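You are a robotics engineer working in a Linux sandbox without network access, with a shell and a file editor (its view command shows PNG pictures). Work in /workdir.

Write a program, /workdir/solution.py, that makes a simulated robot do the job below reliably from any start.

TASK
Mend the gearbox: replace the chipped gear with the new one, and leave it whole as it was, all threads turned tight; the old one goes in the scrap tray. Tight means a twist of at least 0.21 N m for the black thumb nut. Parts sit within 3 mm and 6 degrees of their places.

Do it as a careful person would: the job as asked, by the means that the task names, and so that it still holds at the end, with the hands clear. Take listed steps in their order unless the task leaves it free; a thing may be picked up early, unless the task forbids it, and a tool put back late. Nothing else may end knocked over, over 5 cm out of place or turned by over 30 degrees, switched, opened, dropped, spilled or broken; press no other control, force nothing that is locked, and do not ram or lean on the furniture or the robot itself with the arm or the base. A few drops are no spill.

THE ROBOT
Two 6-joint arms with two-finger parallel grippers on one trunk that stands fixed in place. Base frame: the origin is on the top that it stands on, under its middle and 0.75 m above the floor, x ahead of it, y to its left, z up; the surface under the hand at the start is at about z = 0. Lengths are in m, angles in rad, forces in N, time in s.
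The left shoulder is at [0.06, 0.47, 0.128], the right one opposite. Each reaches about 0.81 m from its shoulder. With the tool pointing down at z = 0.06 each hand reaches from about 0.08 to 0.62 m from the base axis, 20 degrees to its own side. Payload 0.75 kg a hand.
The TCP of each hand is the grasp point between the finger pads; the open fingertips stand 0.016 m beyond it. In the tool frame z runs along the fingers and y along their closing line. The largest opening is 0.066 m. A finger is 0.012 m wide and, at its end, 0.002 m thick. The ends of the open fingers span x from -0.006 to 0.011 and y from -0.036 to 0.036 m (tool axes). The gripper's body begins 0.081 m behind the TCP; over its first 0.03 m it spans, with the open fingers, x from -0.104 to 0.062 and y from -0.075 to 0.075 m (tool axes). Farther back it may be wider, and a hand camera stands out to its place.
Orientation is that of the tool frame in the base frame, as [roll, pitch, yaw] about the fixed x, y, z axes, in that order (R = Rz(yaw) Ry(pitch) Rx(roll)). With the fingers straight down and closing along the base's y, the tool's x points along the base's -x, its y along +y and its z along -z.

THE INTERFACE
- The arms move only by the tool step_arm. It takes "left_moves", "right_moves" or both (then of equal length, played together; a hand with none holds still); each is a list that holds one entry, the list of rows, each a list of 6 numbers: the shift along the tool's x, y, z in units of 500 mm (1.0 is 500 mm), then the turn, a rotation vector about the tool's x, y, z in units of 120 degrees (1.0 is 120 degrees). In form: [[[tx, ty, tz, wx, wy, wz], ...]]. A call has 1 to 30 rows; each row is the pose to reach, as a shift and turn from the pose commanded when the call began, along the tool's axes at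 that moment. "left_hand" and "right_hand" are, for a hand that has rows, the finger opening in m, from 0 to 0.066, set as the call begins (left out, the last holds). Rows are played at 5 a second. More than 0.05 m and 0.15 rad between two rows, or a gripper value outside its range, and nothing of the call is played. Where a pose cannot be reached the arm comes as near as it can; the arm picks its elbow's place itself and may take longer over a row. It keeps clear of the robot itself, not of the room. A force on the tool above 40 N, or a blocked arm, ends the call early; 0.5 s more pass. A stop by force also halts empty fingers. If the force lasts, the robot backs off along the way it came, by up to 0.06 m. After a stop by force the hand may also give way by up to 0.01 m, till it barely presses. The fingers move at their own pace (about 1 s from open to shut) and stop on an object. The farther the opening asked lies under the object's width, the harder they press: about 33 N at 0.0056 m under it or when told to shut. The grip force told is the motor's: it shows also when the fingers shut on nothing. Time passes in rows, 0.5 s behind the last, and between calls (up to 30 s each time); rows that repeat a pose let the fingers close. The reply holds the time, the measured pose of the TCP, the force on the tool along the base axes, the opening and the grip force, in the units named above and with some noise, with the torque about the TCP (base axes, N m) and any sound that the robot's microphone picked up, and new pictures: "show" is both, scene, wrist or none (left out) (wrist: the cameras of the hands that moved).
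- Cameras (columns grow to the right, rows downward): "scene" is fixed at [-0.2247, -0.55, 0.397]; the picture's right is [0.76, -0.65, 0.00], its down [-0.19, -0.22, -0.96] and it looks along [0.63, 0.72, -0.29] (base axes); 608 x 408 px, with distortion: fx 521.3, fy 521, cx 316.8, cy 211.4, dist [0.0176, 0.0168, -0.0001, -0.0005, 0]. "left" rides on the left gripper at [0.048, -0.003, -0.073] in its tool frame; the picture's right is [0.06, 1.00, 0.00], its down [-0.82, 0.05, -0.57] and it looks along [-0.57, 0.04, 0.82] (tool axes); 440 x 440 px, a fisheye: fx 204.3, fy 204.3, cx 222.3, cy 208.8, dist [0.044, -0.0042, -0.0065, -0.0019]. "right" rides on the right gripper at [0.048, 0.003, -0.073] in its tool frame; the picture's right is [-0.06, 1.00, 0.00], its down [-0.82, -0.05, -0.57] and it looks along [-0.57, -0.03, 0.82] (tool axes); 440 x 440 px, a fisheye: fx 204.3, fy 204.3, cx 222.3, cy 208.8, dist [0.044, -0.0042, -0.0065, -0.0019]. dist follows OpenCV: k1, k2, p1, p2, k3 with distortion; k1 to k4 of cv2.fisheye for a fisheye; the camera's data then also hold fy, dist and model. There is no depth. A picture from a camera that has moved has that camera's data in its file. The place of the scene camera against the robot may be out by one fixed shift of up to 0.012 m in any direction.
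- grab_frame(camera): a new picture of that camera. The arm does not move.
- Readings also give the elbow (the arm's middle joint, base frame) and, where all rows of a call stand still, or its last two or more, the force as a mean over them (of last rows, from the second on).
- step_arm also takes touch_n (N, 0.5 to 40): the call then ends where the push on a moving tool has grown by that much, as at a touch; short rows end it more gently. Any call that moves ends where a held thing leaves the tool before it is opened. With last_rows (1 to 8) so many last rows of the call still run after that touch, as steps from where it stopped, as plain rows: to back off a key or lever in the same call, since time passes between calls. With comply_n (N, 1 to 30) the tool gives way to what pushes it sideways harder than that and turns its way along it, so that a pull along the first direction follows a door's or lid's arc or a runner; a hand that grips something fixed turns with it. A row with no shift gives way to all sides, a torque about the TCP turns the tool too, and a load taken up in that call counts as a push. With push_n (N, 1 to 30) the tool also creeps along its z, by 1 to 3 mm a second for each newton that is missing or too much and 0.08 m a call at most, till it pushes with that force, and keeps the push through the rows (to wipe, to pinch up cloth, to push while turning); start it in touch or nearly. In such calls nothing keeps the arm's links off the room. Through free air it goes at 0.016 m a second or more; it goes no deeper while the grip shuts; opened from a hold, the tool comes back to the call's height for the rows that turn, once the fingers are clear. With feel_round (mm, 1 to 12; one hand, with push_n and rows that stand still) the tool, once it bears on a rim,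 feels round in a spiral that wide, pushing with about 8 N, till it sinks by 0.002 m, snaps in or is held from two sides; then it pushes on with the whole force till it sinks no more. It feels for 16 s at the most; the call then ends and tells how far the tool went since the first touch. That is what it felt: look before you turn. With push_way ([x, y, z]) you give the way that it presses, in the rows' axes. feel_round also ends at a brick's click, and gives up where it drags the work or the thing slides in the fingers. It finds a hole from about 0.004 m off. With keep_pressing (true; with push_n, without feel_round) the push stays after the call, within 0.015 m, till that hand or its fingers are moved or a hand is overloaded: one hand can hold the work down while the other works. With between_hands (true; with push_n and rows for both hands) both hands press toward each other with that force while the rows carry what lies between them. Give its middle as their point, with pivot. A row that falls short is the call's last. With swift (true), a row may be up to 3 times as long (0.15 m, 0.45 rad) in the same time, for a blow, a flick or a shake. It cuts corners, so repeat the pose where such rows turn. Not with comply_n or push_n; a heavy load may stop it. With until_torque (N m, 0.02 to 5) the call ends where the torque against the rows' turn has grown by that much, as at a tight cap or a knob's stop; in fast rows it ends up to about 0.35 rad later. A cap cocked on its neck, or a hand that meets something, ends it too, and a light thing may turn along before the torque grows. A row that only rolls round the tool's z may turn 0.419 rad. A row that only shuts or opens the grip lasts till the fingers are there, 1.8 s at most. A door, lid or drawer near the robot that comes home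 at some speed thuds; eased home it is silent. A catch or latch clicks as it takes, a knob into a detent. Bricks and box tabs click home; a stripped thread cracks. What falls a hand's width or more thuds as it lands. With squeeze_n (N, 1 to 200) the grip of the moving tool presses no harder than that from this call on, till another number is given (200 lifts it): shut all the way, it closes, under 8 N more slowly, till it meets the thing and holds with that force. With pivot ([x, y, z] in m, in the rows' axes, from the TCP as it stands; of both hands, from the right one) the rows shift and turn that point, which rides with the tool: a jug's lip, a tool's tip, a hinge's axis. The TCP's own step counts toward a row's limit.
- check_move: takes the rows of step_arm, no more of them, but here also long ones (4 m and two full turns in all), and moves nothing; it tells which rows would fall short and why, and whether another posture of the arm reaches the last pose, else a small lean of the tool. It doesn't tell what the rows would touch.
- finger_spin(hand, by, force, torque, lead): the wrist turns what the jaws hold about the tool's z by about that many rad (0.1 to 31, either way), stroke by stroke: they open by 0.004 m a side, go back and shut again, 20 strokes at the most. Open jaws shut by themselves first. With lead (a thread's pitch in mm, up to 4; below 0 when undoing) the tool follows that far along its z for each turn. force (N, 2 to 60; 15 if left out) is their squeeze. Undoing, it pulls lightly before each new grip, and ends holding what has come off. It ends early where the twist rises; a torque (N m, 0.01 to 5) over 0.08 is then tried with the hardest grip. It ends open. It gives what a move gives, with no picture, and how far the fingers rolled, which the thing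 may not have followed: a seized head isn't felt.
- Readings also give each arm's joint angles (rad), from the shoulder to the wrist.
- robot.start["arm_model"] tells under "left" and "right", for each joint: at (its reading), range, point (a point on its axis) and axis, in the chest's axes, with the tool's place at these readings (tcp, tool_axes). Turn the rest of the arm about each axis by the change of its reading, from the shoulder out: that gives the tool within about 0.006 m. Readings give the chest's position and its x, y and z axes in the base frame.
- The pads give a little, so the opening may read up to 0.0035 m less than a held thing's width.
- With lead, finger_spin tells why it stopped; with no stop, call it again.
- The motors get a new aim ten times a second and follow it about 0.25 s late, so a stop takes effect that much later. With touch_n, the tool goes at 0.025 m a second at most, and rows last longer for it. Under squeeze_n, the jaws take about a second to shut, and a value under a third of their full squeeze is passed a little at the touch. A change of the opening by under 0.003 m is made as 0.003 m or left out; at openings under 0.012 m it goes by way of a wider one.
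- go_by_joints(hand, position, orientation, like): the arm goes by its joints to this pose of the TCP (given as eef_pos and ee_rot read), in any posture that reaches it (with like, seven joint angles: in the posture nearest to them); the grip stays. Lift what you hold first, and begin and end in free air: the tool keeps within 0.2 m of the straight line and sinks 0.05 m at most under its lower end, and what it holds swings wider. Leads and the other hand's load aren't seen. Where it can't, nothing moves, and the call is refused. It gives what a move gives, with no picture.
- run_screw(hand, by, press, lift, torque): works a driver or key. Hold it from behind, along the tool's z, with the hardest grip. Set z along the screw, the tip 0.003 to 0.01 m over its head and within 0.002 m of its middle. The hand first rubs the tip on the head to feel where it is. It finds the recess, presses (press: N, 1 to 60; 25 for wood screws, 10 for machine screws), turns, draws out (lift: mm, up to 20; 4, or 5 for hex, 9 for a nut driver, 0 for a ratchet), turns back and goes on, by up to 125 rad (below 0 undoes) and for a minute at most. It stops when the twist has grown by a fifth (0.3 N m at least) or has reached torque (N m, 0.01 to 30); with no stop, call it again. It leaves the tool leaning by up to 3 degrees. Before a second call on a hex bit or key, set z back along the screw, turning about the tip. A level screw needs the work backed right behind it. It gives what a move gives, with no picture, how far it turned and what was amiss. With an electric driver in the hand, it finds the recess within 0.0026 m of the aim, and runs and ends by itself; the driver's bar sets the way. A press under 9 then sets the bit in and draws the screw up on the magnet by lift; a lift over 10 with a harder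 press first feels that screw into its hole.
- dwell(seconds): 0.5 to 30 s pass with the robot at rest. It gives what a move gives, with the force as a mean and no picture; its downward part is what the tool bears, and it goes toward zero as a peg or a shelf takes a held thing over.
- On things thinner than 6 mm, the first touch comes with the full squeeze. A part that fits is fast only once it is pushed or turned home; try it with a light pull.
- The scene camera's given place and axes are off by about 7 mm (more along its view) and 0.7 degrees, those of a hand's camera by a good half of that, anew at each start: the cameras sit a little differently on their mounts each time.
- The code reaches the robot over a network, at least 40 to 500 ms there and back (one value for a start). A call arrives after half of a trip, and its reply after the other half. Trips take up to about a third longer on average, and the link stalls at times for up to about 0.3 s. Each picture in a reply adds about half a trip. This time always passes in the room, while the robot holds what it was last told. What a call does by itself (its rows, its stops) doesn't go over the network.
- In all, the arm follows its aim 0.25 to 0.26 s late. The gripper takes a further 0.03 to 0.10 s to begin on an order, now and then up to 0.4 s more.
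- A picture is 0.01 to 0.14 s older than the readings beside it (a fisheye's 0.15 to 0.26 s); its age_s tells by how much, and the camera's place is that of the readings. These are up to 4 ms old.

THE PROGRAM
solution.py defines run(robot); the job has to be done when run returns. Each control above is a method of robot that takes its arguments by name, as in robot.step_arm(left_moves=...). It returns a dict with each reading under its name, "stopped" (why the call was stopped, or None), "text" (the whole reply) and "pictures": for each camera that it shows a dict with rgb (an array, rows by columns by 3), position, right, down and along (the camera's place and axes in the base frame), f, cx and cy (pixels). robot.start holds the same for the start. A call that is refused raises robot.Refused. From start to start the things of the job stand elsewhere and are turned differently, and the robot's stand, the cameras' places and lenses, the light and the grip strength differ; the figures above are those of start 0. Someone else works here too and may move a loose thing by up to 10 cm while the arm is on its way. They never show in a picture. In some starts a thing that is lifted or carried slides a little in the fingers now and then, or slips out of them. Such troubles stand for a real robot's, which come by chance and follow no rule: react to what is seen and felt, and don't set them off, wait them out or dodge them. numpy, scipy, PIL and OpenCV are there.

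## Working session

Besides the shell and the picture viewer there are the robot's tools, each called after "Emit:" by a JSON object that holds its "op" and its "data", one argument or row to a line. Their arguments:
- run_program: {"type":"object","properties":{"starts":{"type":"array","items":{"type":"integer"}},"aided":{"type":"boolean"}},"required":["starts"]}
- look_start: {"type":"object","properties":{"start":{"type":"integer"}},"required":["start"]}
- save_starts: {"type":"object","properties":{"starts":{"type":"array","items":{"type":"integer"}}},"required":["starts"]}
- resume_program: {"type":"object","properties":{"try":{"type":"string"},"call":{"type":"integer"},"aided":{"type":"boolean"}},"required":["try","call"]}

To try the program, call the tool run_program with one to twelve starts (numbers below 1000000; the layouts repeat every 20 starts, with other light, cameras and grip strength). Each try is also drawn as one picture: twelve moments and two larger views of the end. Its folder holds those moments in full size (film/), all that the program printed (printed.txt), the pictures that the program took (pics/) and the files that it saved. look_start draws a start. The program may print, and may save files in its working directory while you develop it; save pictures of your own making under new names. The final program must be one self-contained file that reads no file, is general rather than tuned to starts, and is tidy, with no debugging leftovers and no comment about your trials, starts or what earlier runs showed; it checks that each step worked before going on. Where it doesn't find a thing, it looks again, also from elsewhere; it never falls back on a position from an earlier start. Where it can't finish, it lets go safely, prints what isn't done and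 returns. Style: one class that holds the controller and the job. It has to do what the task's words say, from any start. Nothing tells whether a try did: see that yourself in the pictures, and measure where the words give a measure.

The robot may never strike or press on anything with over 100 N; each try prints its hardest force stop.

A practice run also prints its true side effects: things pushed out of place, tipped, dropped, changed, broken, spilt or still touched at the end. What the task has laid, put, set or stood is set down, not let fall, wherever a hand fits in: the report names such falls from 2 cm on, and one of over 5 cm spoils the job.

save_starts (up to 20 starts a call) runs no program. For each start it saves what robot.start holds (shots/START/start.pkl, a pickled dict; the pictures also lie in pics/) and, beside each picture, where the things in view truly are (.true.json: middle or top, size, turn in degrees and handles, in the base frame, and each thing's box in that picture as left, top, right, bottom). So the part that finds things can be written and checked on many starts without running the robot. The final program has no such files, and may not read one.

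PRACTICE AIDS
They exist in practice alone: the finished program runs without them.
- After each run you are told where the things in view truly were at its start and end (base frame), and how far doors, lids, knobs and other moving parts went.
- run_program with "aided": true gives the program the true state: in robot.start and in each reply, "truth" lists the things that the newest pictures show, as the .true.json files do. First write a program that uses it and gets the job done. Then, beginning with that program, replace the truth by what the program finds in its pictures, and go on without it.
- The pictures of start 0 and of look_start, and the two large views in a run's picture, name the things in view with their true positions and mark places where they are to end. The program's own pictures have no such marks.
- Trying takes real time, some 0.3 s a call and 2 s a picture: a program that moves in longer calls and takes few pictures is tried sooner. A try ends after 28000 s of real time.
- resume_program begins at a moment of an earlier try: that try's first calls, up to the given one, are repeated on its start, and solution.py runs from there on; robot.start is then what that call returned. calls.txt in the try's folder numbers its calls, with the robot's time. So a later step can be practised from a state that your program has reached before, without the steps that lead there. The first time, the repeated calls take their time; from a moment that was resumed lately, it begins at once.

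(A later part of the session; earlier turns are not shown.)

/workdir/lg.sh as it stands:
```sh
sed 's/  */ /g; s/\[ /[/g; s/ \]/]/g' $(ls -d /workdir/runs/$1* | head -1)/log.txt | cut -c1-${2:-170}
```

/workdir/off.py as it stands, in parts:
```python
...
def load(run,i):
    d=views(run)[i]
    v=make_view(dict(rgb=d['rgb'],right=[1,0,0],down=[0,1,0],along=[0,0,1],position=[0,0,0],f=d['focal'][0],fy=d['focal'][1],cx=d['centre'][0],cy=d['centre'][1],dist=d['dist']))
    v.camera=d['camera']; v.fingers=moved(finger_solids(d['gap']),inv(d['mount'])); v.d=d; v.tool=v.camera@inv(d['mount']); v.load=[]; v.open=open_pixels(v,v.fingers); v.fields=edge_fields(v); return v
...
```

Emit:
{"op": "run_program", "data": {
  "starts": [106,103,105,110,111,112,113,114,116,117,118,119],
  "aided": true
}}

```text
start 106: the program ran to its end; ended at 1396 s after 748 calls; force stops 0; side effects: none; picture: runs/016_start106/film.png
truly, at the start (base frame, m): twenty-eight-tooth gear middle [0.34, 0.098, 0.043], turned 96.0 degrees; new gear middle [0.465, 0.114, 0.007], turned -118.0 degrees; nineteen-tooth gear middle [0.34, 0.142, 0.056], turned -90.0 degrees; twenty-two-tooth gear middle [0.34, 0.098, 0.069], turned 98.0 degrees; twenty-two-tooth gear middle [0.34, 0.142, 0.069], turned -90.0 degrees; nineteen-tooth gear middle [0.34, 0.098, 0.082], turned 99.0 degrees; hub gear middle [0.34, 0.142, 0.088], turned -90.0 degrees; end plate middle [0.34, 0.12, 0.106], turned -90.0 degrees; black thumb nut middle [0.34, 0.212, 0.118], turned -90.0 degrees; black thumb nut middle [0.34, 0.028, 0.118], turned -90.0 degrees; chipped gear middle [0.34, 0.098, 0.056], turned 97.0 degrees; scrap tray top [0.362, -0.224, 0.004], turned -115.0 degrees; packing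 card middle [0.41, 0.38, 0.003], turned -87.0 degrees; scrap tray middle [0.362, -0.224, 0.016], turned -115.0 degrees; leaflet middle [0.622, 0.079, 0.133], turned -92.0 degrees
truly, at the end (base frame, m): twenty-eight-tooth gear middle [0.34, 0.098, 0.043], turned 96.0 degrees; new gear middle [0.34, 0.098, 0.056], turned -76.0 degrees; twenty-two-tooth gear middle [0.34, 0.098, 0.069], turned 98.0 degrees; hub gear middle [0.34, 0.142, 0.088], turned -76.0 degrees; end plate middle [0.34, 0.12, 0.106], turned -90.0 degrees; black thumb nut middle [0.34, 0.212, 0.118], turned -31.0 degrees; black thumb nut middle [0.34, 0.028, 0.118], turned -28.0 degrees; chipped gear middle [0.361, -0.222, 0.011], turned -14.0 degrees; scrap tray top [0.362, -0.224, 0.004], turned -115.0 degrees; packing card middle [0.41, 0.38, 0.003], turned -87.0 degrees; scrap tray middle [0.362, -0.224, 0.016], turned -115.0 degrees
The gearbox is mended.

start 103: the program ran to its end; ended at 980 s after 463 calls; force stops 2, the hardest at 44 N; side effects: none; picture: runs/016_start103/film.png
truly, at the start (base frame, m): twenty-eight-tooth gear middle [0.34, 0.098, 0.043], turned 96.0 degrees; new gear middle [0.437, 0.167, 0.007], turned -176.0 degrees; nineteen-tooth gear middle [0.34, 0.142, 0.056], turned -90.0 degrees; twenty-two-tooth gear middle [0.34, 0.098, 0.069], turned 98.0 degrees; twenty-two-tooth gear middle [0.34, 0.142, 0.069], turned -90.0 degrees; nineteen-tooth gear middle [0.34, 0.098, 0.082], turned 99.0 degrees; hub gear middle [0.34, 0.142, 0.088], turned -90.0 degrees; end plate middle [0.34, 0.12, 0.106], turned -90.0 degrees; black thumb nut middle [0.34, 0.212, 0.118], turned -90.0 degrees; black thumb nut middle [0.34, 0.028, 0.118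], turned -90.0 degrees; chipped gear middle [0.34, 0.098, 0.056], turned 97.0 degrees; scrap tray top [0.458, -0.18, 0.004], turned -109.0 degrees; scrap tray middle [0.458, -0.18, 0.016], turned -109.0 degrees; leaflet middle [0.588, 0.253, 0.133], turned -89.0 degrees; packing card middle [0.41, 0.38, 0.003], turned -87.0 degrees
truly, at the end (base frame, m): twenty-eight-tooth gear middle [0.34, 0.098, 0.043], turned 97.0 degrees; new gear middle [0.437, 0.167, 0.007], turned -176.0 degrees; nineteen-tooth gear middle [0.34, 0.142, 0.056], turned -92.0 degrees; twenty-two-tooth gear middle [0.085, 0.152, 0.007], turned 137.0 degrees; twenty-two-tooth gear middle [0.284, 0.369, 0.007], turned -90.0 degrees; nineteen-tooth gear middle [0.108, 0.08, 0.007], turned -166.0 degrees; hub gear middle [0.134, 0.242, 0.013], turned -64.0 degrees; bronze collar middle [0.325, 0.321, 0.006], turned 1.0 degrees; end plate middle [0.206, 0.216, 0.005], turned -119.0 degrees; black thumb nut middle [0.223, 0.122, 0.008], turned 135.0 degrees; black thumb nut middle [0.21, 0.073, 0.008], turned -159.0 degrees; chipped gear middle [0.46, -0.18, 0.011], turned -6.0 degrees; scrap tray top [0.458, -0.18, 0.004], turned -109.0 degrees; packing card middle [0.41, 0.38, 0.003], turned -87.0 degrees; scrap tray middle [0.458, -0.18, 0.016], turned -109.0 degrees; leaflet middle [0.588, 0.253, 0.133], turned -89.0 degrees
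Trying again: the fingers do not get down round the new gear.
Trying again: the fingers do not get down round the new gear.
Trying again: the fingers do not get down round the new gear.
Stopped: the fingers do not get down round the new gear. Not done: put on the new gear, put on the right twenty-two-tooth gear, put on the left twenty-two-tooth gear, put on the nineteen-tooth gear, put on the hub gear, put on the bronze collar, put on the end plate, put on the right thumb nut, put on the left thumb nut

start 105: the program ran to its end; ended at 1484 s after 753 calls; force stops 0; side effects: none; picture: runs/016_start105/film.png
truly, at the start (base frame, m): twenty-eight-tooth gear middle [0.34, 0.048, 0.043], turned 96.0 degrees; new gear middle [0.422, 0.474, 0.007], turned -126.0 degrees; twenty-two-tooth gear middle [0.34, 0.048, 0.069], turned 98.0 degrees; nineteen-tooth gear middle [0.34, 0.048, 0.082], turned 99.0 degrees; hub gear middle [0.34, 0.092, 0.088], turned -90.0 degrees; end plate middle [0.34, 0.07, 0.106], turned -90.0 degrees; black thumb nut middle [0.34, 0.162, 0.118], turned -90.0 degrees; black thumb nut middle [0.34, -0.022, 0.118], turned -90.0 degrees; chipped gear middle [0.34, 0.048, 0.056], turned 97.0 degrees; scrap tray top [0.472, -0.25, 0.004], turned -56.0 degrees; scrap tray middle [0.472, -0.25, 0.016], turned -56.0 degrees; leaflet middle [0.615, 0.074, 0.133], turned -92.0 degrees; packing card middle [0.41, 0.33, 0.003], turned -87.0 degrees
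truly, at the end (base frame, m): twenty-eight-tooth gear middle [0.34, 0.048, 0.043], turned 96.0 degrees; new gear middle [0.34, 0.048, 0.056], turned -133.0 degrees; twenty-two-tooth gear middle [0.34, 0.048, 0.069], turned 98.0 degrees; nineteen-tooth gear middle [0.34, 0.048, 0.082], turned 118.0 degrees; hub gear middle [0.34, 0.092, 0.088], turned -62.0 degrees; end plate middle [0.34, 0.07, 0.106], turned -90.0 degrees; black thumb nut middle [0.34, 0.162, 0.118], turned -33.0 degrees; black thumb nut middle [0.34, -0.022, 0.118], turned 63.0 degrees; chipped gear middle [0.467, -0.25, 0.011], turned 39.0 degrees; scrap tray top [0.471, -0.249, 0.004], turned -56.0 degrees; packing card middle [0.41, 0.33, 0.003], turned -87.0 degrees; scrap tray middle [0.471, -0.249, 0.016], turned -56.0 degrees
The gearbox is mended.

start 110: the program ran to its end; ended at 1475 s after 735 calls; force stops 0; side effects: none; picture: runs/016_start110/film.png
truly, at the start (base frame, m): twenty-eight-tooth gear middle [0.34, 0.098, 0.043], turned 96.0 degrees; sixteen-tooth gear middle [0.34, 0.142, 0.043], turned -90.0 degrees; new gear middle [0.217, 0.25, 0.007], turned -18.0 degrees; nineteen-tooth gear middle [0.34, 0.142, 0.056], turned -90.0 degrees; twenty-two-tooth gear middle [0.34, 0.098, 0.069], turned 98.0 degrees; twenty-two-tooth gear middle [0.34, 0.142, 0.069], turned -90.0 degrees; nineteen-tooth gear middle [0.34, 0.098, 0.082], turned 99.0 degrees; hub gear middle [0.34, 0.142, 0.088], turned -90.0 degrees; end plate middle [0.34, 0.12, 0.106], turned -90.0 degrees; black thumb nut middle [0.34, 0.212, 0.118], turned -90.0 degrees; black thumb nut middle [0.34, 0.028, 0.118], turned -90.0 degrees; chipped gear middle [0.34, 0.098, 0.056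], turned 97.0 degrees; scrap tray top [0.305, -0.158, 0.004], turned -75.0 degrees; scrap tray middle [0.305, -0.158, 0.016], turned -75.0 degrees; packing card middle [0.41, 0.38, 0.003], turned -87.0 degrees; leaflet middle [0.636, 0.167, 0.133], turned -92.0 degrees
truly, at the end (base frame, m): twenty-eight-tooth gear middle [0.34, 0.098, 0.043], turned 96.0 degrees; sixteen-tooth gear middle [0.34, 0.142, 0.043], turned -90.0 degrees; new gear middle [0.34, 0.098, 0.056], turned 39.0 degrees; nineteen-tooth gear middle [0.34, 0.142, 0.056], turned -90.0 degrees; twenty-two-tooth gear middle [0.34, 0.098, 0.069], turned 114.0 degrees; twenty-two-tooth gear middle [0.34, 0.142, 0.069], turned -90.0 degrees; nineteen-tooth gear middle [0.34, 0.098, 0.082], turned 118.0 degrees; hub gear middle [0.34, 0.142, 0.088], turned -90.0 degrees; end plate middle [0.34, 0.119, 0.106], turned -90.0 degrees; black thumb nut middle [0.34, 0.212, 0.118], turned -28.0 degrees; black thumb nut middle [0.34, 0.028, 0.118], turned -172.0 degrees; chipped gear middle [0.305, -0.163, 0.011], turned 28.0 degrees; scrap tray top [0.305, -0.164, 0.004], turned -75.0 degrees; packing card middle [0.41, 0.38, 0.003], turned -87.0 degrees; scrap tray middle [0.305, -0.164, 0.016], turned -75.0 degrees
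The gearbox is mended.

start 111: the program ran to its end; ended at 1489 s after 753 calls; force stops 0; side effects: none; picture: runs/016_start111/film.png
truly, at the start (base frame, m): twenty-eight-tooth gear middle [0.24, 0.098, 0.043], turned 96.0 degrees; sixteen-tooth gear middle [0.24, 0.142, 0.043], turned -90.0 degrees; new gear middle [0.299, 0.41, 0.013], turned -151.0 degrees; nineteen-tooth gear middle [0.24, 0.142, 0.056], turned -90.0 degrees; twenty-two-tooth gear middle [0.24, 0.098, 0.069], turned 98.0 degrees; twenty-two-tooth gear middle [0.24, 0.142, 0.069], turned -90.0 degrees; nineteen-tooth gear middle [0.24, 0.098, 0.082], turned 99.0 degrees; hub gear middle [0.24, 0.142, 0.088], turned -90.0 degrees; bronze collar middle [0.24, 0.098, 0.095], turned -90.0 degrees; end plate middle [0.24, 0.12, 0.106], turned -90.0 degrees; black thumb nut middle [0.24, 0.212, 0.118], turned -90.0 degrees; black thumb nut middle [0.24, 0.028, 0.118], turned -90.0 degrees; chipped gear middle [0.24, 0.098, 0.056], turned 97.0 degrees; scrap tray top [0.258, -0.229, 0.004], turned -120.0 degrees; leaflet middle [0.528, 0.145, 0.133], turned -93.0 degrees; scrap tray middle [0.258, -0.229, 0.016], turned -120.0 degrees
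truly, at the end (base frame, m): twenty-eight-tooth gear middle [0.24, 0.098, 0.043], turned 96.0 degrees; sixteen-tooth gear middle [0.24, 0.142, 0.043], turned -90.0 degrees; new gear middle [0.24, 0.098, 0.056], turned 169.0 degrees; nineteen-tooth gear middle [0.24, 0.142, 0.056], turned -90.0 degrees; twenty-two-tooth gear middle [0.24, 0.098, 0.069], turned 98.0 degrees; twenty-two-tooth gear middle [0.24, 0.142, 0.069], turned -73.0 degrees; nineteen-tooth gear middle [0.24, 0.098, 0.082], turned 80.0 degrees; hub gear middle [0.24, 0.142, 0.088], turned -89.0 degrees; bronze collar middle [0.24, 0.098, 0.095], turned -89.0 degrees; end plate middle [0.24, 0.12, 0.106], turned -90.0 degrees; black thumb nut middle [0.24, 0.212, 0.118], turned -27.0 degrees; black thumb nut middle [0.24, 0.028, 0.118], turned -65.0 degrees; chipped gear middle [0.261, -0.229, 0.011], turned 82.0 degrees; scrap tray top [0.258, -0.229, 0.004], turned -120.0 degrees; packing card middle [0.297, 0.368, 0.003], turned -107.0 degrees; scrap tray middle [0.258, -0.229, 0.016], turned -120.0 degrees
Trying again: something lies where the hub gear was to go.
The gearbox is mended.

start 112: the program ran to its end; ended at 1428 s after 771 calls; force stops 0; side effects: none; picture: runs/016_start112/film.png
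truly, at the start (base frame, m): twenty-eight-tooth gear middle [0.24, -0.002, 0.043], turned 96.0 degrees; sixteen-tooth gear middle [0.24, 0.042, 0.043], turned -90.0 degrees; new gear middle [0.451, 0.339, 0.007], turned -136.0 degrees; nineteen-tooth gear middle [0.24, 0.042, 0.056], turned -90.0 degrees; twenty-two-tooth gear middle [0.24, -0.002, 0.069], turned 98.0 degrees; twenty-two-tooth gear middle [0.24, 0.042, 0.069], turned -90.0 degrees; nineteen-tooth gear middle [0.24, -0.002, 0.082], turned 99.0 degrees; hub gear middle [0.24, 0.042, 0.088], turned -90.0 degrees; bronze collar middle [0.24, -0.002, 0.095], turned -90.0 degrees; end plate middle [0.24, 0.02, 0.106], turned -90.0 degrees; black thumb nut middle [0.24, 0.112, 0.118], turned -90.0 degrees; black thumb nut middle [0.24, -0.072, 0.118], turned -90.0 degrees; chipped gear middle [0.24, -0.002, 0.056], turned 97.0 degrees; scrap tray top [0.201, -0.328, 0.004], turned -122.0 degrees; leaflet middle [0.521, -0.039, 0.133], turned -100.0 degrees; scrap tray middle [0.201, -0.328, 0.016], turned -122.0 degrees
truly, at the end (base frame, m): twenty-eight-tooth gear middle [0.24, -0.002, 0.043], turned 96.0 degrees; sixteen-tooth gear middle [0.24, 0.042, 0.043], turned -90.0 degrees; new gear middle [0.24, -0.002, 0.056], turned 53.0 degrees; nineteen-tooth gear middle [0.24, 0.042, 0.056], turned -89.0 degrees; twenty-two-tooth gear middle [0.24, -0.002, 0.069], turned 98.0 degrees; twenty-two-tooth gear middle [0.24, 0.042, 0.069], turned -106.0 degrees; nineteen-tooth gear middle [0.24, -0.002, 0.082], turned 138.0 degrees; hub gear middle [0.24, 0.042, 0.088], turned -62.0 degrees; bronze collar middle [0.24, -0.002, 0.095], turned -96.0 degrees; end plate middle [0.24, 0.02, 0.106], turned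 -90.0 degrees; black thumb nut middle [0.24, 0.112, 0.118], turned -11.0 degrees; black thumb nut middle [0.24, -0.072, 0.118], turned 18.0 degrees; chipped gear middle [0.203, -0.327, 0.011], turned -21.0 degrees; scrap tray top [0.201, -0.328, 0.004], turned -122.0 degrees; scrap tray middle [0.201, -0.328, 0.016], turned -122.0 degrees; packing card middle [0.31, 0.28, 0.003], turned -87.0 degrees
Trying again: the new gear slipped out of the fingers.
Trying again: the nineteen-tooth gear slipped out of the fingers.
The gearbox is mended.

start 113: the program ran to its end; ended at 923 s after 455 calls; force stops 0; side effects: none; picture: runs/016_start113/film.png
truly, at the start (base frame, m): twenty-eight-tooth gear middle [0.34, 0.098, 0.043], turned 96.0 degrees; sixteen-tooth gear middle [0.34, 0.142, 0.043], turned -90.0 degrees; new gear middle [0.515, 0.442, 0.007], turned 103.0 degrees; nineteen-tooth gear middle [0.34, 0.142, 0.056], turned -90.0 degrees; twenty-two-tooth gear middle [0.34, 0.098, 0.069], turned 98.0 degrees; twenty-two-tooth gear middle [0.34, 0.142, 0.069], turned -90.0 degrees; nineteen-tooth gear middle [0.34, 0.098, 0.082], turned 99.0 degrees; hub gear middle [0.34, 0.142, 0.088], turned -90.0 degrees; bronze collar middle [0.34, 0.098, 0.095], turned -90.0 degrees; end plate middle [0.34, 0.12, 0.106], turned -90.0 degrees; black thumb nut middle [0.34, 0.212, 0.118], turned -90.0 degrees; black thumb nut middle [0.34, 0.028, 0.118], turned -90.0 degrees; chipped gear middle [0.34, 0.098, 0.056], turned 97.0 degrees; scrap tray top [0.424, -0.169, 0.004], turned -106.0 degrees; scrap tray middle [0.424, -0.169, 0.016], turned -106.0 degrees; packing card middle [0.41, 0.38, 0.003], turned -87.0 degrees
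truly, at the end (base frame, m): twenty-eight-tooth gear middle [0.34, 0.098, 0.043], turned 96.0 degrees; sixteen-tooth gear middle [0.34, 0.142, 0.043], turned -90.0 degrees; new gear middle [0.515, 0.442, 0.007], turned 103.0 degrees; nineteen-tooth gear middle [0.34, 0.142, 0.056], turned -90.0 degrees; twenty-two-tooth gear middle [0.292, 0.386, 0.007], turned 76.0 degrees; twenty-two-tooth gear middle [0.086, 0.135, 0.007], turned -30.0 degrees; nineteen-tooth gear middle [0.204, 0.336, 0.007], turned 126.0 degrees; hub gear middle [0.158, 0.12, 0.013], turned -3.0 degrees; bronze collar middle [0.213, 0.064, 0.006], turned -90.0 degrees; end plate middle [0.213, 0.264, 0.005], turned -150.0 degrees; black thumb nut middle [0.221, 0.119, 0.008], turned 132.0 degrees; black thumb nut middle [0.213, 0.168, 0.008], turned -161.0 degrees; chipped gear middle [0.34, 0.098, 0.056], turned 97.0 degrees; scrap tray top [0.424, -0.169, 0.004], turned -106.0 degrees; packing card middle [0.41, 0.38, 0.003], turned -87.0 degrees; scrap tray middle [0.424, -0.169, 0.016], turned -106.0 degrees
Trying again: the fingers missed the chipped gear.
Trying again: the fingers missed the chipped gear.
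Trying again: the fingers missed the chipped gear.
Stopped: the fingers missed the chipped gear. Not done: scrap the chipped gear, put on the new gear, put on the right twenty-two-tooth gear, put on the left twenty-two-tooth gear, put on the nineteen-tooth gear, put on the hub gear, put on the bronze collar, put on the end plate, put on the right thumb nut, put on the left thumb nut

start 114: the program ran to its end; ended at 896 s after 533 calls; force stops 57, the hardest at 70 N; side effects: none; picture: runs/016_start114/film.png
truly, at the start (base frame, m): twenty-eight-tooth gear middle [0.34, 0.048, 0.043], turned 96.0 degrees; sixteen-tooth gear middle [0.34, 0.092, 0.043], turned -90.0 degrees; new gear middle [0.233, 0.379, 0.013], turned -129.0 degrees; nineteen-tooth gear middle [0.34, 0.092, 0.056], turned -90.0 degrees; twenty-two-tooth gear middle [0.34, 0.048, 0.069], turned 98.0 degrees; twenty-two-tooth gear middle [0.34, 0.092, 0.069], turned -90.0 degrees; nineteen-tooth gear middle [0.34, 0.048, 0.082], turned 99.0 degrees; hub gear middle [0.34, 0.092, 0.088], turned -90.0 degrees; end plate middle [0.34, 0.07, 0.106], turned -90.0 degrees; black thumb nut middle [0.34, 0.162, 0.118], turned -90.0 degrees; black thumb nut middle [0.34, -0.022, 0.118], turned -90.0 degrees; chipped gear middle [0.34, 0.048, 0.056], turned 97.0 degrees; scrap tray top [0.313, -0.198, 0.004], turned -117.0 degrees; scrap tray middle [0.313, -0.198, 0.016], turned -117.0 degrees; leaflet middle [0.597, 0.153, 0.133], turned -93.0 degrees; packing card middle [0.294, 0.378, 0.003], turned -60.0 degrees
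truly, at the end (base frame, m): twenty-eight-tooth gear middle [0.34, 0.048, 0.043], turned 96.0 degrees; sixteen-tooth gear middle [0.34, 0.092, 0.043], turned -90.0 degrees; new gear middle [0.233, 0.379, 0.013], turned -129.0 degrees; nineteen-tooth gear middle [0.34, 0.092, 0.056], turned -90.0 degrees; twenty-two-tooth gear middle [0.34, 0.048, 0.069], turned 98.0 degrees; twenty-two-tooth gear middle [0.34, 0.092, 0.069], turned -90.0 degrees; nineteen-tooth gear middle [0.34, 0.048, 0.082], turned 99.0 degrees; hub gear middle [0.34, 0.092, 0.088], turned -90.0 degrees; end plate middle [0.34, 0.069, 0.106], turned -90.0 degrees; black thumb nut middle [0.34, 0.162, 0.118], turned -117.0 degrees; black thumb nut middle [0.34, -0.022, 0.118], turned -89.0 degrees; chipped gear middle [0.34, 0.048, 0.056], turned 97.0 degrees; scrap tray top [0.313, -0.198, 0.004], turned -117.0 degrees; packing card middle [0.294, 0.378, 0.003], turned -60.0 degrees; scrap tray middle [0.313, -0.198, 0.016], turned -117.0 degrees
Trying again: the fingers missed the left thumb nut.
Trying again: the fingers missed the left thumb nut.
Trying again: the fingers missed the left thumb nut.
Stopped: the fingers missed the left thumb nut. Not done: take off the left thumb nut, take off the right thumb nut, take off the end plate, take off the bronze collar, take off the hub gear, take off the nineteen-tooth gear, take off the left twenty-two-tooth gear, take off the right twenty-two-tooth gear, scrap the chipped gear, put on the new gear, put on the right twenty-two-tooth gear, put on the left twenty-two-tooth gear, put on the nineteen-tooth gear, put on the hub gear, put on the bronze collar, put on the end plate, put on the right thumb nut, put on the left thumb nut

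start 116: the program ran to its end; ended at 1676 s after 758 calls; force stops 0; side effects: none; picture: runs/016_start116/film.png
truly, at the start (base frame, m): twenty-eight-tooth gear middle [0.34, 0.098, 0.043], turned 96.0 degrees; sixteen-tooth gear middle [0.34, 0.142, 0.043], turned -90.0 degrees; new gear middle [0.363, 0.377, 0.013], turned 128.0 degrees; nineteen-tooth gear middle [0.34, 0.142, 0.056], turned -90.0 degrees; twenty-two-tooth gear middle [0.34, 0.098, 0.069], turned 98.0 degrees; twenty-two-tooth gear middle [0.34, 0.142, 0.069], turned -90.0 degrees; nineteen-tooth gear middle [0.34, 0.098, 0.082], turned 99.0 degrees; hub gear middle [0.34, 0.142, 0.088], turned -90.0 degrees; bronze collar middle [0.34, 0.098, 0.095], turned -90.0 degrees; end plate middle [0.34, 0.12, 0.106], turned -90.0 degrees; black thumb nut middle [0.34, 0.212, 0.118], turned -90.0 degrees; black thumb nut middle [0.34, 0.028, 0.118], turned -90.0 degrees; chipped gear middle [0.34, 0.098, 0.056], turned 97.0 degrees; scrap tray top [0.4, -0.125, 0.004], turned -123.0 degrees; scrap tray middle [0.4, -0.125, 0.016], turned -123.0 degrees; packing card middle [0.342, 0.41, 0.003], turned -59.0 degrees
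truly, at the end (base frame, m): twenty-eight-tooth gear middle [0.34, 0.098, 0.043], turned 96.0 degrees; sixteen-tooth gear middle [0.34, 0.142, 0.043], turned -91.0 degrees; new gear middle [0.34, 0.098, 0.056], turned 13.0 degrees; nineteen-tooth gear middle [0.34, 0.142, 0.056], turned -92.0 degrees; twenty-two-tooth gear middle [0.34, 0.098, 0.069], turned 82.0 degrees; twenty-two-tooth gear middle [0.34, 0.142, 0.069], turned -74.0 degrees; nineteen-tooth gear middle [0.34, 0.098, 0.082], turned 118.0 degrees; hub gear middle [0.34, 0.142, 0.088], turned 83.0 degrees; bronze collar middle [0.34, 0.098, 0.095], turned -89.0 degrees; end plate middle [0.34, 0.12, 0.106], turned -90.0 degrees; black thumb nut middle [0.34, 0.212, 0.118], turned -29.0 degrees; black thumb nut middle [0.34, 0.028, 0.118], turned 173.0 degrees; chipped gear middle [0.402, -0.125, 0.011], turned -19.0 degrees; scrap tray top [0.4, -0.125, 0.004], turned -123.0 degrees; packing card middle [0.344, 0.406, 0.003], turned -59.0 degrees; scrap tray middle [0.4, -0.125, 0.016], turned -123.0 degrees
Trying again: the right twenty-two-tooth gear slipped out of the fingers.
Trying again: the hub gear is not where it was.
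The gearbox is mended.

start 117: the program ran to its end; ended at 1655 s after 757 calls; force stops 0; side effects: none; picture: runs/016_start117/film.png
truly, at the start (base frame, m): twenty-eight-tooth gear middle [0.34, 0.048, 0.043], turned 96.0 degrees; new gear middle [0.447, 0.082, 0.007], turned -21.0 degrees; nineteen-tooth gear middle [0.34, 0.092, 0.056], turned -90.0 degrees; twenty-two-tooth gear middle [0.34, 0.048, 0.069], turned 98.0 degrees; twenty-two-tooth gear middle [0.34, 0.092, 0.069], turned -90.0 degrees; nineteen-tooth gear middle [0.34, 0.048, 0.082], turned 99.0 degrees; hub gear middle [0.34, 0.092, 0.088], turned -90.0 degrees; bronze collar middle [0.34, 0.048, 0.095], turned -90.0 degrees; end plate middle [0.34, 0.07, 0.106], turned -90.0 degrees; black thumb nut middle [0.34, 0.162, 0.118], turned -90.0 degrees; black thumb nut middle [0.34, -0.022, 0.118], turned -90.0 degrees; chipped gear middle [0.34, 0.048, 0.056], turned 97.0 degrees; scrap tray top [0.329, -0.187, 0.004], turned -107.0 degrees; scrap tray middle [0.329, -0.187, 0.016], turned -107.0 degrees; packing card middle [0.41, 0.33, 0.003], turned -87.0 degrees; leaflet middle [0.611, -0.034, 0.133], turned -95.0 degrees
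truly, at the end (base frame, m): twenty-eight-tooth gear middle [0.34, 0.048, 0.043], turned 96.0 degrees; new gear middle [0.34, 0.048, 0.056], turned -3.0 degrees; nineteen-tooth gear middle [0.34, 0.092, 0.056], turned -90.0 degrees; twenty-two-tooth gear middle [0.34, 0.048, 0.069], turned 98.0 degrees; twenty-two-tooth gear middle [0.34, 0.092, 0.069], turned -74.0 degrees; nineteen-tooth gear middle [0.34, 0.048, 0.082], turned 119.0 degrees; hub gear middle [0.34, 0.092, 0.088], turned -61.0 degrees; bronze collar middle [0.34, 0.048, 0.095], turned -78.0 degrees; end plate middle [0.34, 0.07, 0.106], turned -90.0 degrees; black thumb nut middle [0.34, 0.162, 0.118], turned -30.0 degrees; black thumb nut middle [0.34, -0.022, 0.118], turned -11.0 degrees; chipped gear middle [0.332, -0.18, 0.011], turned -7.0 degrees; scrap tray top [0.331, -0.18, 0.004], turned -107.0 degrees; packing card middle [0.41, 0.33, 0.003], turned -87.0 degrees; scrap tray middle [0.331, -0.18, 0.016], turned -107.0 degrees
Trying again: the hub gear is not where it was.
The gearbox is mended.

start 118: the program ran to its end; ended at 1515 s after 742 calls; force stops 0; side effects: none; picture: runs/016_start118/film.png
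truly, at the start (base frame, m): twenty-eight-tooth gear middle [0.34, 0.098, 0.043], turned 96.0 degrees; sixteen-tooth gear middle [0.34, 0.142, 0.043], turned -90.0 degrees; new gear middle [0.442, 0.258, 0.007], turned -33.0 degrees; nineteen-tooth gear middle [0.34, 0.142, 0.056], turned -90.0 degrees; twenty-two-tooth gear middle [0.34, 0.098, 0.069], turned 98.0 degrees; twenty-two-tooth gear middle [0.34, 0.142, 0.069], turned -90.0 degrees; nineteen-tooth gear middle [0.34, 0.098, 0.082], turned 99.0 degrees; hub gear middle [0.34, 0.142, 0.088], turned -90.0 degrees; end plate middle [0.34, 0.12, 0.106], turned -90.0 degrees; black thumb nut middle [0.34, 0.212, 0.118], turned -90.0 degrees; black thumb nut middle [0.34, 0.028, 0.118], turned -90.0 degrees; chipped gear middle [0.34, 0.098, 0.056], turned 97.0 degrees; scrap tray top [0.464, -0.149, 0.004], turned -78.0 degrees; scrap tray middle [0.464, -0.149, 0.016], turned -78.0 degrees; packing card middle [0.41, 0.38, 0.003], turned -87.0 degrees; leaflet middle [0.61, 0.192, 0.133], turned -87.0 degrees
truly, at the end (base frame, m): twenty-eight-tooth gear middle [0.34, 0.098, 0.043], turned 96.0 degrees; sixteen-tooth gear middle [0.34, 0.142, 0.043], turned -90.0 degrees; new gear middle [0.34, 0.098, 0.056], turned -18.0 degrees; nineteen-tooth gear middle [0.34, 0.142, 0.056], turned -91.0 degrees; twenty-two-tooth gear middle [0.34, 0.098, 0.069], turned 81.0 degrees; twenty-two-tooth gear middle [0.34, 0.142, 0.069], turned -107.0 degrees; nineteen-tooth gear middle [0.34, 0.098, 0.082], turned 99.0 degrees; hub gear middle [0.34, 0.142, 0.088], turned -91.0 degrees; end plate middle [0.34, 0.12, 0.106], turned -90.0 degrees; black thumb nut middle [0.34, 0.212, 0.118], turned -26.0 degrees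; black thumb nut middle [0.34, 0.028, 0.118], turned -37.0 degrees; chipped gear middle [0.463, -0.151, 0.011], turned 20.0 degrees; scrap tray top [0.464, -0.149, 0.004], turned -78.0 degrees; packing card middle [0.41, 0.38, 0.003], turned -87.0 degrees; scrap tray middle [0.464, -0.149, 0.016], turned -78.0 degrees
The gearbox is mended.

start 119: the program ran to its end; ended at 1556 s after 759 calls; force stops 0; side effects: none; picture: runs/016_start119/film.png
truly, at the start (base frame, m): twenty-eight-tooth gear middle [0.34, 0.098, 0.043], turned 96.0 degrees; new gear middle [0.239, 0.303, 0.007], turned 85.0 degrees; nineteen-tooth gear middle [0.34, 0.142, 0.056], turned -90.0 degrees; twenty-two-tooth gear middle [0.34, 0.098, 0.069], turned 98.0 degrees; twenty-two-tooth gear middle [0.34, 0.142, 0.069], turned -90.0 degrees; nineteen-tooth gear middle [0.34, 0.098, 0.082], turned 99.0 degrees; hub gear middle [0.34, 0.142, 0.088], turned -90.0 degrees; end plate middle [0.34, 0.12, 0.106], turned -90.0 degrees; black thumb nut middle [0.34, 0.212, 0.118], turned -90.0 degrees; black thumb nut middle [0.34, 0.028, 0.118], turned -90.0 degrees; chipped gear middle [0.34, 0.098, 0.056], turned 97.0 degrees; scrap tray top [0.297, -0.216, 0.004], turned -74.0 degrees; scrap tray middle [0.297, -0.216, 0.016], turned -74.0 degrees; packing card middle [0.41, 0.38, 0.003], turned -87.0 degrees; leaflet middle [0.618, 0.026, 0.133], turned -85.0 degrees
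truly, at the end (base frame, m): twenty-eight-tooth gear middle [0.34, 0.098, 0.043], turned 96.0 degrees; new gear middle [0.34, 0.098, 0.056], turned 101.0 degrees; twenty-two-tooth gear middle [0.34, 0.098, 0.069], turned 98.0 degrees; twenty-two-tooth gear middle [0.34, 0.142, 0.069], turned -74.0 degrees; nineteen-tooth gear middle [0.34, 0.098, 0.082], turned 99.0 degrees; hub gear middle [0.34, 0.142, 0.088], turned -89.0 degrees; end plate middle [0.34, 0.12, 0.106], turned -91.0 degrees; black thumb nut middle [0.34, 0.212, 0.118], turned -29.0 degrees; black thumb nut middle [0.34, 0.028, 0.118], turned -30.0 degrees; chipped gear middle [0.295, -0.211, 0.011], turned 33.0 degrees; scrap tray top [0.295, -0.208, 0.004], turned -74.0 degrees; packing card middle [0.41, 0.38, 0.003], turned -87.0 degrees; scrap tray middle [0.295, -0.208, 0.016], turned -74.0 degrees
Trying again: the right twenty-two-tooth gear slipped out of the fingers.
The gearbox is mended.
```

```bash
cd /workdir; ./lg.sh 016_start114 190 | grep -n "MARK" ; ./lg.sh 016_start114 190 | awk '/MARK take_off left/{f=1} f' | head -42
```

```text
36:95 161 === MARK take_off left thumb nut
178:533 896 === MARK end
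95 161 === MARK take_off left thumb nut
98 169 sight 31 left 0.91 495 [-0.4 0.7 -0.3]
98 169 match 31 left thumb n 0.69 at [-0.2 90.7 110.5] d [-0.2 -1.3 -0.5] tilt [-0.1 -0.1] yaw -0.0 err [-0.2 -1.3 -0.3] tilt 0 yaw -90.0
101 174 lower_onto tip [-0.6 90.4 114.5] lean [0.1 0.2] yaw -90.0 gap 43.0 0.0 F [-0.2, 0.2, 4.5] [0.18, 0.23, -0.04]
 !! 109 step_arm stopped in row 7 (left hand): the force on the tool passed its limit at 50 N (the readings are from after the stop); the commanded pose is now the measured one 
109 188 stroke tip [-4.4 117.7 115.7] lean [-7.3 1.] yaw -73.8 gap 0.0 0.0 F [-2.4, 2.3, -0.8] [0.2, 0.18, -0.01]
 !! 117 step_arm stopped in row 6 (left hand): the force on the tool passed its limit at 49 N (the readings are from after the stop); the commanded pose is now the measured one 
117 202 stroke tip [4.7 116.4 115.7] lean [-4. -0.] yaw -90.3 gap 0.0 25.7 F [1.2, 1.5, 1.5] [0.2, 0.19, -0.02]
 !! 125 step_arm stopped in row 5 (left hand): the held thing left the tool; the commanded pose is now the measured one 
125 216 stroke tip [7.6 114.8 114.6] lean [-4. 0.3] yaw -102.1 gap 0.0 25.4 F [-4.7, 4.2, -1.9] [-0.15, -0.3, -0.03]
 !! 133 step_arm stopped in row 7 (left hand): the force on the tool passed its limit at 44 N (the readings are from after the stop); the commanded pose is now the measured one 
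133 231 stroke tip [8.9 116.2 114.7] lean [-3.9 -1.3] yaw -73.1 gap 0.0 25.6 F [2.5, -2.4, 1.1] [0.07, 0.01, 0.0]
 !! 141 step_arm stopped in row 5 (left hand): the force on the tool passed its limit at 60 N (the readings are from after the stop); the commanded pose is now the measured one 
141 245 stroke tip [3.8 114.5 114.1] lean [-4.6 0.1] yaw -111.8 gap 0.0 26.1 F [-5.9, 7.4, 1.0] [0.12, 0.25, -0.05]
 !! 142 step_arm stopped in row 1 (left hand): the force on the tool passed its limit at 50 N (the readings are from after the stop); the commanded pose is now the measured one 
 !! 145 step_arm stopped in row 1 (left hand): the force on the tool passed its limit at 49 N (the readings are from after the stop); the commanded pose is now the measured one 
 !! 149 step_arm stopped in row 1 (left hand): the force on the tool passed its limit at 50 N (the readings are from after the stop); the commanded pose is now the measured one 
149 253 stroke tip [5.5 110.9 112.5] lean [-2.5 -0.2] yaw -114.4 gap 15.4 33.3 F [-2.5, 5.6, -1.6] [-0.38, -0.78, -0.2]
 !! 157 step_arm stopped in row 5 (left hand): the force on the tool passed its limit at 62 N (the readings are from after the stop); the commanded pose is now the measured one 
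157 267 stroke tip [2.9 114.9 114.8] lean [-4.9 -0.1] yaw -108.7 gap 0.0 25.7 F [-7.3, 6.6, -0.7] [0.18, 0.2, -0.02]
 !! 165 step_arm stopped in row 5 (left hand): the force on the tool passed its limit at 51 N (the readings are from after the stop); the commanded pose is now the measured one 
165 280 stroke tip [5.6 114.4 113.1] lean [-4.9 -0.3] yaw -111.1 gap 0.0 25.8 F [-3.9, 4.9, -1.0] [0.06, -0.01, -0.01]
 !! 173 step_arm stopped in row 5 (left hand): the force on the tool passed its limit at 48 N (the readings are from after the stop); the commanded pose is now the measured one 
173 295 stroke tip [4.8 113.8 116.1] lean [-3.9 -0.] yaw -112.4 gap 0.0 25.6 F [1.2, -0.6, 3.6] [-0.09, -0.16, -0.09]
 !! 181 step_arm stopped in row 5 (left hand): the force on the tool passed its limit at 46 N (the readings are from after the stop); the commanded pose is now the measured one 
181 308 stroke tip [7.5 113.5 114.1] lean [-4.1 0.4] yaw -116.7 gap 0.0 25.6 F [-1.2, 1.3, 0.5] [0.13, 0.13, -0.04]
 !! 189 step_arm stopped in row 6 (left hand): the force on the tool passed its limit at 51 N (the readings are from after the stop); the commanded pose is now the measured one 
189 322 stroke tip [1.6 116.9 115.6] lean [-5.1 -0.7] yaw -88.0 gap 0.0 24.5 F [-5.7, 3.9, -1.8] [0.05, 0.05, 0.0]
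 !! 197 step_arm stopped in row 5 (left hand): the force on the tool passed its limit at 49 N (the readings are from after the stop); the commanded pose is now the measured one 
197 336 stroke tip [7.8 113.6 114.1] lean [-3.9 0.3] yaw -113.4 gap 0.0 24.5 F [2.3, -1.9, 0.9] [0.25, 0.16, -0.04]
198 337 XXX take_off: the fingers missed the left thumb nut tip [7.8 112.7 118.8] lean [-4.2 0.2] yaw -113.8 gap 0.0 24.5 F [-0.2, 0.0, -5.0] [-0.11, -0.27, 0.01]
203 346 sight 32 left 0.92 281 [-0.7 -2.1 0.1]
203 346 match 32 left thumb n 0.74 at [1. 93.8 110.8] d [1. 1.8 -0.2] tilt [-0. -0.2] yaw 0.0 err [1. 1.7 -0.] tilt 0 yaw -110.0
203 346 match 32 left thumb n 0.72 at [0.7 93.8 111.7] d [0.7 1.8 -1.8] tilt [0.2 -0.3] yaw -0.0 err [0.7 1.8 0.9] tilt 0 yaw -110.0
203 346 match 32 left thumb n 0.53 at [-0.1 93.9 114.2] d [-0.1 1.9 -1.8] tilt [0.3 -0.5] yaw -0.0 err [-0.1 1.8 3.4] tilt 0 yaw -110.0
203 346 match 32 left thumb n 0.33 at [-0.7 93.7 116.7] d [-0.7 1.7 -1.8] tilt [0.2 0.1] yaw 0.0 err [-0.7 1.7 5.9] tilt 0 yaw -110.0
203 346 match 32 left thumb n 0.24 at [-1.5 93.7 119.2] d [-1.5 1.7 -1.8] tilt [0.1 0.2] yaw 0.0 err [-1.5 1.7 8.4] tilt 0 yaw -110.0
206 351 sight 33 left 0.92 451 [-0.4 -0.1 0.3]
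206 351 match 33 left thumb n 0.62 at [0.6 92. 112.6] d [-0.4 -1.8 1.8] tilt [0.5 -0.2] yaw -0.0 err [0.7 -0. 1.8] tilt 0 yaw -110.0
209 356 lower_onto tip [0.7 91.2 116.1] lean [-0.7 0.1] yaw -90.0 gap 43.0 0.1 F [0.9, 0.3, 3.8] [0.21, 0.18, 0.0]
 !! 217 step_arm stopped in row 7 (left hand): the force on the tool passed its limit at 48 N (the readings are from after the stop); the commanded pose is now the measured one 
217 369 stroke tip [1.3 116.4 116.5] lean [-6.6 0.3] yaw -85.4 gap 0.0 26.0 F [-2.3, 2.8, -1.2] [0.11, 0.17, -0.04]
```

```bash
cd /workdir && ./lg.sh 016_start113 190 | awk '/MARK scrap/{f=1} f' | head -14; echo; ./lg.sh 016_start103 190 | awk '/MARK put_on new/{f=1} f' | head -16; cat calls.py
```

```text
341 636 === MARK scrap chipped gear
344 645 sight 64 left 0.95 396 [0. -0.2 0.4]
344 645 match 64 chipped gear 0.32 at [-0. -21.8 48.2] d [-0. 0.2 -1.1] tilt [-0.1 -0.6] yaw -3.6 err [-0. 0.2 -1.4] tilt 0 yaw 97.0
349 651 lower_onto tip [-0.3 -24.9 47.9] lean [-0.4 0.5] yaw -93.5 gap 66.0 0.0 F [-1.3, 1.4, 3.4] [0.22, 0.07, 0.0]
350 652 XXX scrap: the fingers missed the chipped gear tip [-0.2 -25.2 47.9] lean [-0.4 0.4] yaw -93.5 gap 59.0 32.9 F [-0.9, -0.3, 4.5] [-0.04, 0.1, -0.02]
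355 662 sight 65 left 0.99 412 [0.4 -0.4 0.]
355 662 match 65 chipped gear 0.17 at [-0.9 -20.6 51.] d [-0.9 1.4 -0.8] tilt [-0.1 -0.] yaw 11.2 err [-0.9 1.4 1.4] tilt 0 yaw 97.0
355 662 match 65 chipped gear 0.16 at [-1.2 -20.2 52.9] d [-1.2 1.8 -1.4] tilt [-0.1 -0.] yaw 11.2 err [-1.2 1.8 3.3] tilt 0 yaw 97.0
355 662 match 65 chipped gear 0.12 at [-1.7 -20.2 55.1] d [-1.7 1.8 -1.7] tilt [-0.1 -0.] yaw -2.9 err [-1.7 1.8 5.5] tilt 0 yaw 97.0
355 662 match 65 chipped gear 0.05 at [0.7 -20.4 59.2] d [0.7 1.6 -0.1] tilt [-0.1 -0.] yaw 3.0 err [0.7 1.6 9.6] tilt 0 yaw 97.0
355 662 match 65 chipped gear 0.04 at [0.4 -20.3 61.6] d [0.4 1.7 -0.2] tilt [-0.1 0.] yaw 2.5 err [0.4 1.7 12.] tilt 0 yaw 97.0
355 662 match 65 chipped gear 0.03 at [-0. -20.3 64.] d [-0. 1.7 -0.3] tilt [-0.1 0.1] yaw 1.7 err [-0. 1.7 14.4] tilt 0 yaw 97.0
355 662 match 65 chipped gear 0.00 at [1.3 -21.6 67.] d [1.3 0.4 0.2] tilt [0. -0.] yaw 9.2 err [1.3 0.4 17.4] tilt 0 yaw 97.0
355 662 match 65 chipped gear 0.01 at [1. -21.2 69.4] d [1. 0.8 0.1] tilt [-0. -0.] yaw -5.3 err [1. 0.8 19.8] tilt 0 yaw 97.0

386 821 === MARK put_on new gear
390 835 sight 72 left 0.88 258 [-0.5 -0.3 0.1]
390 835 match 72 new gear 0.74 at [97.9 46.4 0.3] d [-0.2 -0.3 0.8] tilt [-0. 0.] yaw 25.5 err [0.9 -0.6 -0.3] tilt 0 yaw -176.0
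390 835 match 72 new gear 0.74 at [97.9 46.6 0.9] d [-0.1 -0.1 0.8] tilt [-0.1 0.2] yaw 11.1 err [0.9 -0.4 0.3] tilt 0 yaw -176.0
401 850 XXX lower_onto: the fingers do not get down round the new gear tip [96.5 43.2 11.4] lean [0.2 -0.2] yaw -115.0 gap 65.9 0.2 F [3.3, -4.5, 34.3] [0.67, 1.18, -0.09]
407 865 sight 73 left 0.98 359 [-0.3 -0.7 -0.3]
407 865 match 73 new gear 0.39 at [96.4 47.1 4.1] d [-0.6 0.1 2.1] tilt [-0.4 1.3] yaw -3.3 err [-0.6 0.3 3.5] tilt 0 yaw -176.0
410 873 sight 74 left 0.95 255 [0.6 -0.4 -1.7]
410 873 match 74 new gear 0.71 at [97.9 46.4 0.5] d [1.5 -0.8 1.] tilt [0.1 0.1] yaw 11.3 err [0.9 -0.6 -0.1] tilt 0 yaw -176.0
410 873 match 74 new gear 0.71 at [97.8 46.6 1.1] d [1.4 -0.5 -3.] tilt [0.5 0.3] yaw -3.2 err [0.9 -0.4 0.5] tilt 0 yaw -176.0
413 878 sight 75 left 0.89 268 [-0.6 -0.4 -0.1]
413 878 match 75 new gear 0.73 at [98. 46.6 0.4] d [0.1 0.2 0.9] tilt [0. 0.] yaw 11.2 err [1. -0.4 -0.2] tilt 0 yaw -176.0
413 878 match 75 new gear 0.73 at [98. 46.8 0.9] d [0.1 0.4 0.5] tilt [0.2 -0.] yaw 11.1 err [1. -0.2 0.3] tilt 0 yaw -176.0
 !! 420 step_arm stopped in row 3 (left hand): the force on the tool passed its limit at 44 N (the readings are from after the stop); the commanded pose is now the measured one 
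420 889 XXX lower_onto: the fingers do not get down round the new gear tip [96.5 43.5 11.] lean [0. -0.2] yaw -107.9 gap 65.9 0.1 F [-1.1, -0.8, 0.6] [0.02, -0.09, 0.01]
425 902 sight 76 left 0.99 360 [0. -0.7 0.2]
"""calls.py run a b [statefile]: per-call point positions"""
import sys
from dev import *
d=sorted(glob.glob('runs/'+sys.argv[1]+('' if 'start' in sys.argv[1] else '*')))[0]; a,b=int(sys.argv[2]),int(sys.argv[3]); L=pickle.load(open(d+'/log.pkl','rb')); V=pickle.load(open(d+'/views.pkl','rb'))
S=sorted((pickle.load(open(f,'rb')) for f in glob.glob(d+'/state_*')),key=lambda s:s['n0']); n0=S[-1]['n0']-len(L); st=[s for s in S if s['n0']>=b][0]
for i in range(a,b+1):
    n,k,r=L[i-1-n0]
    if n!='step_arm': continue
    h='left' if 'left_moves' in k else 'right'; arm=st['arms'][h]; q=np.array(r[h+'_joint angles'])[JOINTS]
    q=(q+joints_for(arm,frame(r[h+'_eef_pos'],Rotation.from_euler('xyz',r[h+'_ee_rot']).as_matrix()),q)[0])/2; t=chain(arm,q,arm.errors)[0]
    v=[v for v in V if v['n']<=i][-1:]; p=v[0]['grip'][:3,3] if v and v[0]['held'] else [0,0,TIP]
    rows=np.array(k[h+'_moves'][0]); last=rows[-1]*np.repeat([500,2094],3)
    print(' '.join(' '.join(map(str,(i,len(rows),last,{a:b for a,b in k.items() if 'moves' not in a and a!='push_way'} or '','->',apply(t,p)*1e3,'dq',np.rint((q-q0)*1e3).astype(int) if 'q0' in dir() else '','F',r[h+'_wrist_force'],r[h+'_ft_torque'][2],round(r[h+'_finger_gap']*1e3,1)))).replace('[ ','[').split())); q0=q
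```

```bash
cd /workdir && sed -i 's/,q)\[0\])\/2/,q))\/2/' calls.py && python3 calls.py 016_start114 99 118 | cut -c1-200; python3 - <<'E'
import pickle
L=pickle.load(open('/workdir/runs/016_start114/log.pkl','rb'))
for i in range(100,110): print(i+1,L[i][2]['left_joint angles'],L[i][2]['clock'])
print(L[102][2]['text'])
E
```

```text
99 4 [2.4 -4. 22.2 0.7 0.2 6. ] {'left_hand': 0.0434} -> [-0.8 91.4 133.9] dq F [0.5, -0.5, 3.8] 0.04 43.0
100 4 [-0.6 0.6 13.7 -2.1 -3.2 0.1] -> [-0.6 90.2 120.1] dq [ 2 6 39 0 -57 0] F [1.9, 0.2, 3.9] 0.0 43.0
101 3 [0. 0.1 6.1 5.3 4.8 0.1] -> [-1. 89.8 114.5] dq [1 10 6 0 -8 0] F [-0.2, 0.2, 4.5] -0.04 43.0
102 1 [0. 0. -3. 0. 0. 0.] -> [-1.2 90. 113.5] dq [0 2 1 0 0 0] F [-6.0, 6.6, -2.0] -0.03 43.0
103 5 [ 0. 0. 0. 0. 0. 1152.5] {'left_hand': 0.038400000000000004} -> [ 7.7 94.3 114.1] dq [ -15 2 -5 -16 -8 -1140] F [5.8, 0.5, -0.2] 0.27 36.2
104 1 [-6.8 -1.5 -0.1 7.4 -34.2 0. ] -> [ 6.7 95.2 114.3] dq [-5 0 -1 11 7 -5] F [12.0, 0.0, 0.3] 0.26 40.0
105 1 [-6. 0.3 -0.1 -1.4 -30. 3.4] -> [ 6.4 95. 114.1] dq [-11 2 -2 23 4 -1] F [17.3, -1.3, -5.3] 0.4 39.8
106 1 [-6. 0.2 -0.1 -1.3 -30.1 16.3] -> [ 6.2 94.8 113.7] dq [-7 1 1 16 -1 -13] F [18.6, 2.3, -8.2] 0.54 39.6
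107 1 [-6.1 0.2 -0.1 -1. -30.3 14.8] -> [ 6.1 95.1 114.3] dq [-9 3 -5 17 9 -14] F [23.4, 1.7, -8.4] 0.63 39.8
108 1 [-6. 0.3 -0.1 -1.8 -30.3 14.3] -> [ 5.9 95.3 114.4] dq [-12 3 -3 25 6 -25] F [25.8, 2.8, -9.8] 0.73 39.8
109 12 [ 0. 0. 0. 0. 0. -3799.3] {'squeeze_n': 200, 'left_hand': 0.0} -> [-4.7 117.2 115.7] dq [-22 -12 17 2 85 1379] F [-2.4, 2.3, -0.8] -0.01 0.0
110 5 [ 0. 0. 0. 0. 0. 1334.7] {'left_hand': 0.038400000000000004} -> [ 3.6 123.7 115.4] dq [ -18 1 -1 -16 -6 -1316] F [4.2, 4.1, 0.1] 0.19 38.2
111 5 [-24.3 22.3 -2.4 -85.7 84.5 3.9] -> [ 4.2 97.9 115.2] dq [80 -4 1 -69 -90 98] F [14.4, 1.6, 1.6] 0.22 37.6
112 1 [-5.6 2.4 -0.1 -12.4 -28.1 9.8] -> [ 4.2 95.8 115.3] dq [2 0 0 3 -6 2] F [16.2, 2.9, -0.4] 0.21 37.8
113 1 [-4.9 1.1 -0.1 -5.5 -24.6 4.4] -> [ 3.7 93.7 115.2] dq [-7 0 1 24 -6 -16] F [16.5, 4.8, -3.2] 0.34 38.0
114 1 [-4.2 -0.9 -0. 4.6 -21. 2.6] -> [ 3.5 93.5 115.3] dq [-4 1 -1 9 1 -1] F [19.6, 7.5, -4.0] 0.38 38.2
115 1 [-3.8 -0. -0. -0. -19. 6.4] -> [ 3.4 93.8 115. ] dq [-6 0 2 11 -1 -7] F [24.4, 2.3, -1.7] 0.43 38.4
116 1 [-4. 0.3 -0. -1.5 -20.1 8.2] -> [ 3.3 93.8 115.1] dq [-7 0 0 14 1 -10] F [28.6, 3.2, -2.7] 0.51 38.8
117 12 [ 0. 0. 0. 0. 0. -3799.3] {'squeeze_n': 200, 'left_hand': 0.0} -> [ 4.3 115.8 115.7] dq [-39 -11 14 -2 52 971] F [1.2, 1.5, 1.5] -0.02 0.0
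118 4 [ 0. 0. 0. 0. 0. 1054.5] {'left_hand': 0.038400000000000004} -> [ 6.5 117.8 115.6] dq [ -5 0 0 -5 -1 -1039] F [0.3, 3.3, -5.0] 0.19 38.8
101 [0.826, 0.241, 0.0, 1.606, 0.035, 1.286, -0.747] 173.6
102 [0.826, 0.243, 0.0, 1.607, 0.035, 1.286, -0.747] 174.4
103 [0.81, 0.244, 0.0, 1.602, 0.019, 1.279, -1.887] 176.5
104 [0.805, 0.244, 0.0, 1.602, 0.031, 1.285, -1.892] 177.3
105 [0.794, 0.246, 0.0, 1.6, 0.054, 1.288, -1.892] 178.6
106 [0.787, 0.248, 0.0, 1.6, 0.07, 1.288, -1.906] 179.4
107 [0.778, 0.25, 0.0, 1.595, 0.087, 1.297, -1.92] 180.4
108 [0.766, 0.253, 0.0, 1.592, 0.112, 1.304, -1.944] 181.2
109 [0.744, 0.241, 0.0, 1.609, 0.113, 1.389, -0.565] 188.0
110 [0.726, 0.241, 0.0, 1.609, 0.098, 1.382, -1.881] 190.0
clock: 176.5
left_eef_pos: [0.348, 0.1614, 0.1228]
left_ee_rot: [3.121, 0.014, 0.45]
left_wrist_force: [5.8, 0.5, -0.2]
left_ft_torque: [0.16, 0.04, 0.27]
left_finger_gap: 0.0362
left_grasp_force: 2.9
left_joint angles: [0.81, 0.244, 0.0, 1.602, 0.019, 1.279, -1.887]
left_elbow: [0.15, 0.375, 0.405]
right_eef_pos: [0.2389, -0.4502, 0.2516]
right_ee_rot: [-3.109, -0.024, -2.644]
right_wrist_force: [-0.1, 0.3, -0.4]
right_ft_torque: [-0.01, 0.01, 0.0]
right_finger_gap: 0.066
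right_grasp_force: 0.1
right_joint angles: [0.154, -0.581, 0.0, 2.019, -0.04, 1.717, -0.351]
right_elbow: [-0.0541, -0.488, 0.411]
left joints allow a turn about the tool's z of: [1.047, -4.887]
chest position: [0.0001, -0.0001, 0.128]
chest axes: [[1.0, 0.0, 0.0], [0.0, 1.0, 0.0], [0.0, 0.0, 1.0]]
```

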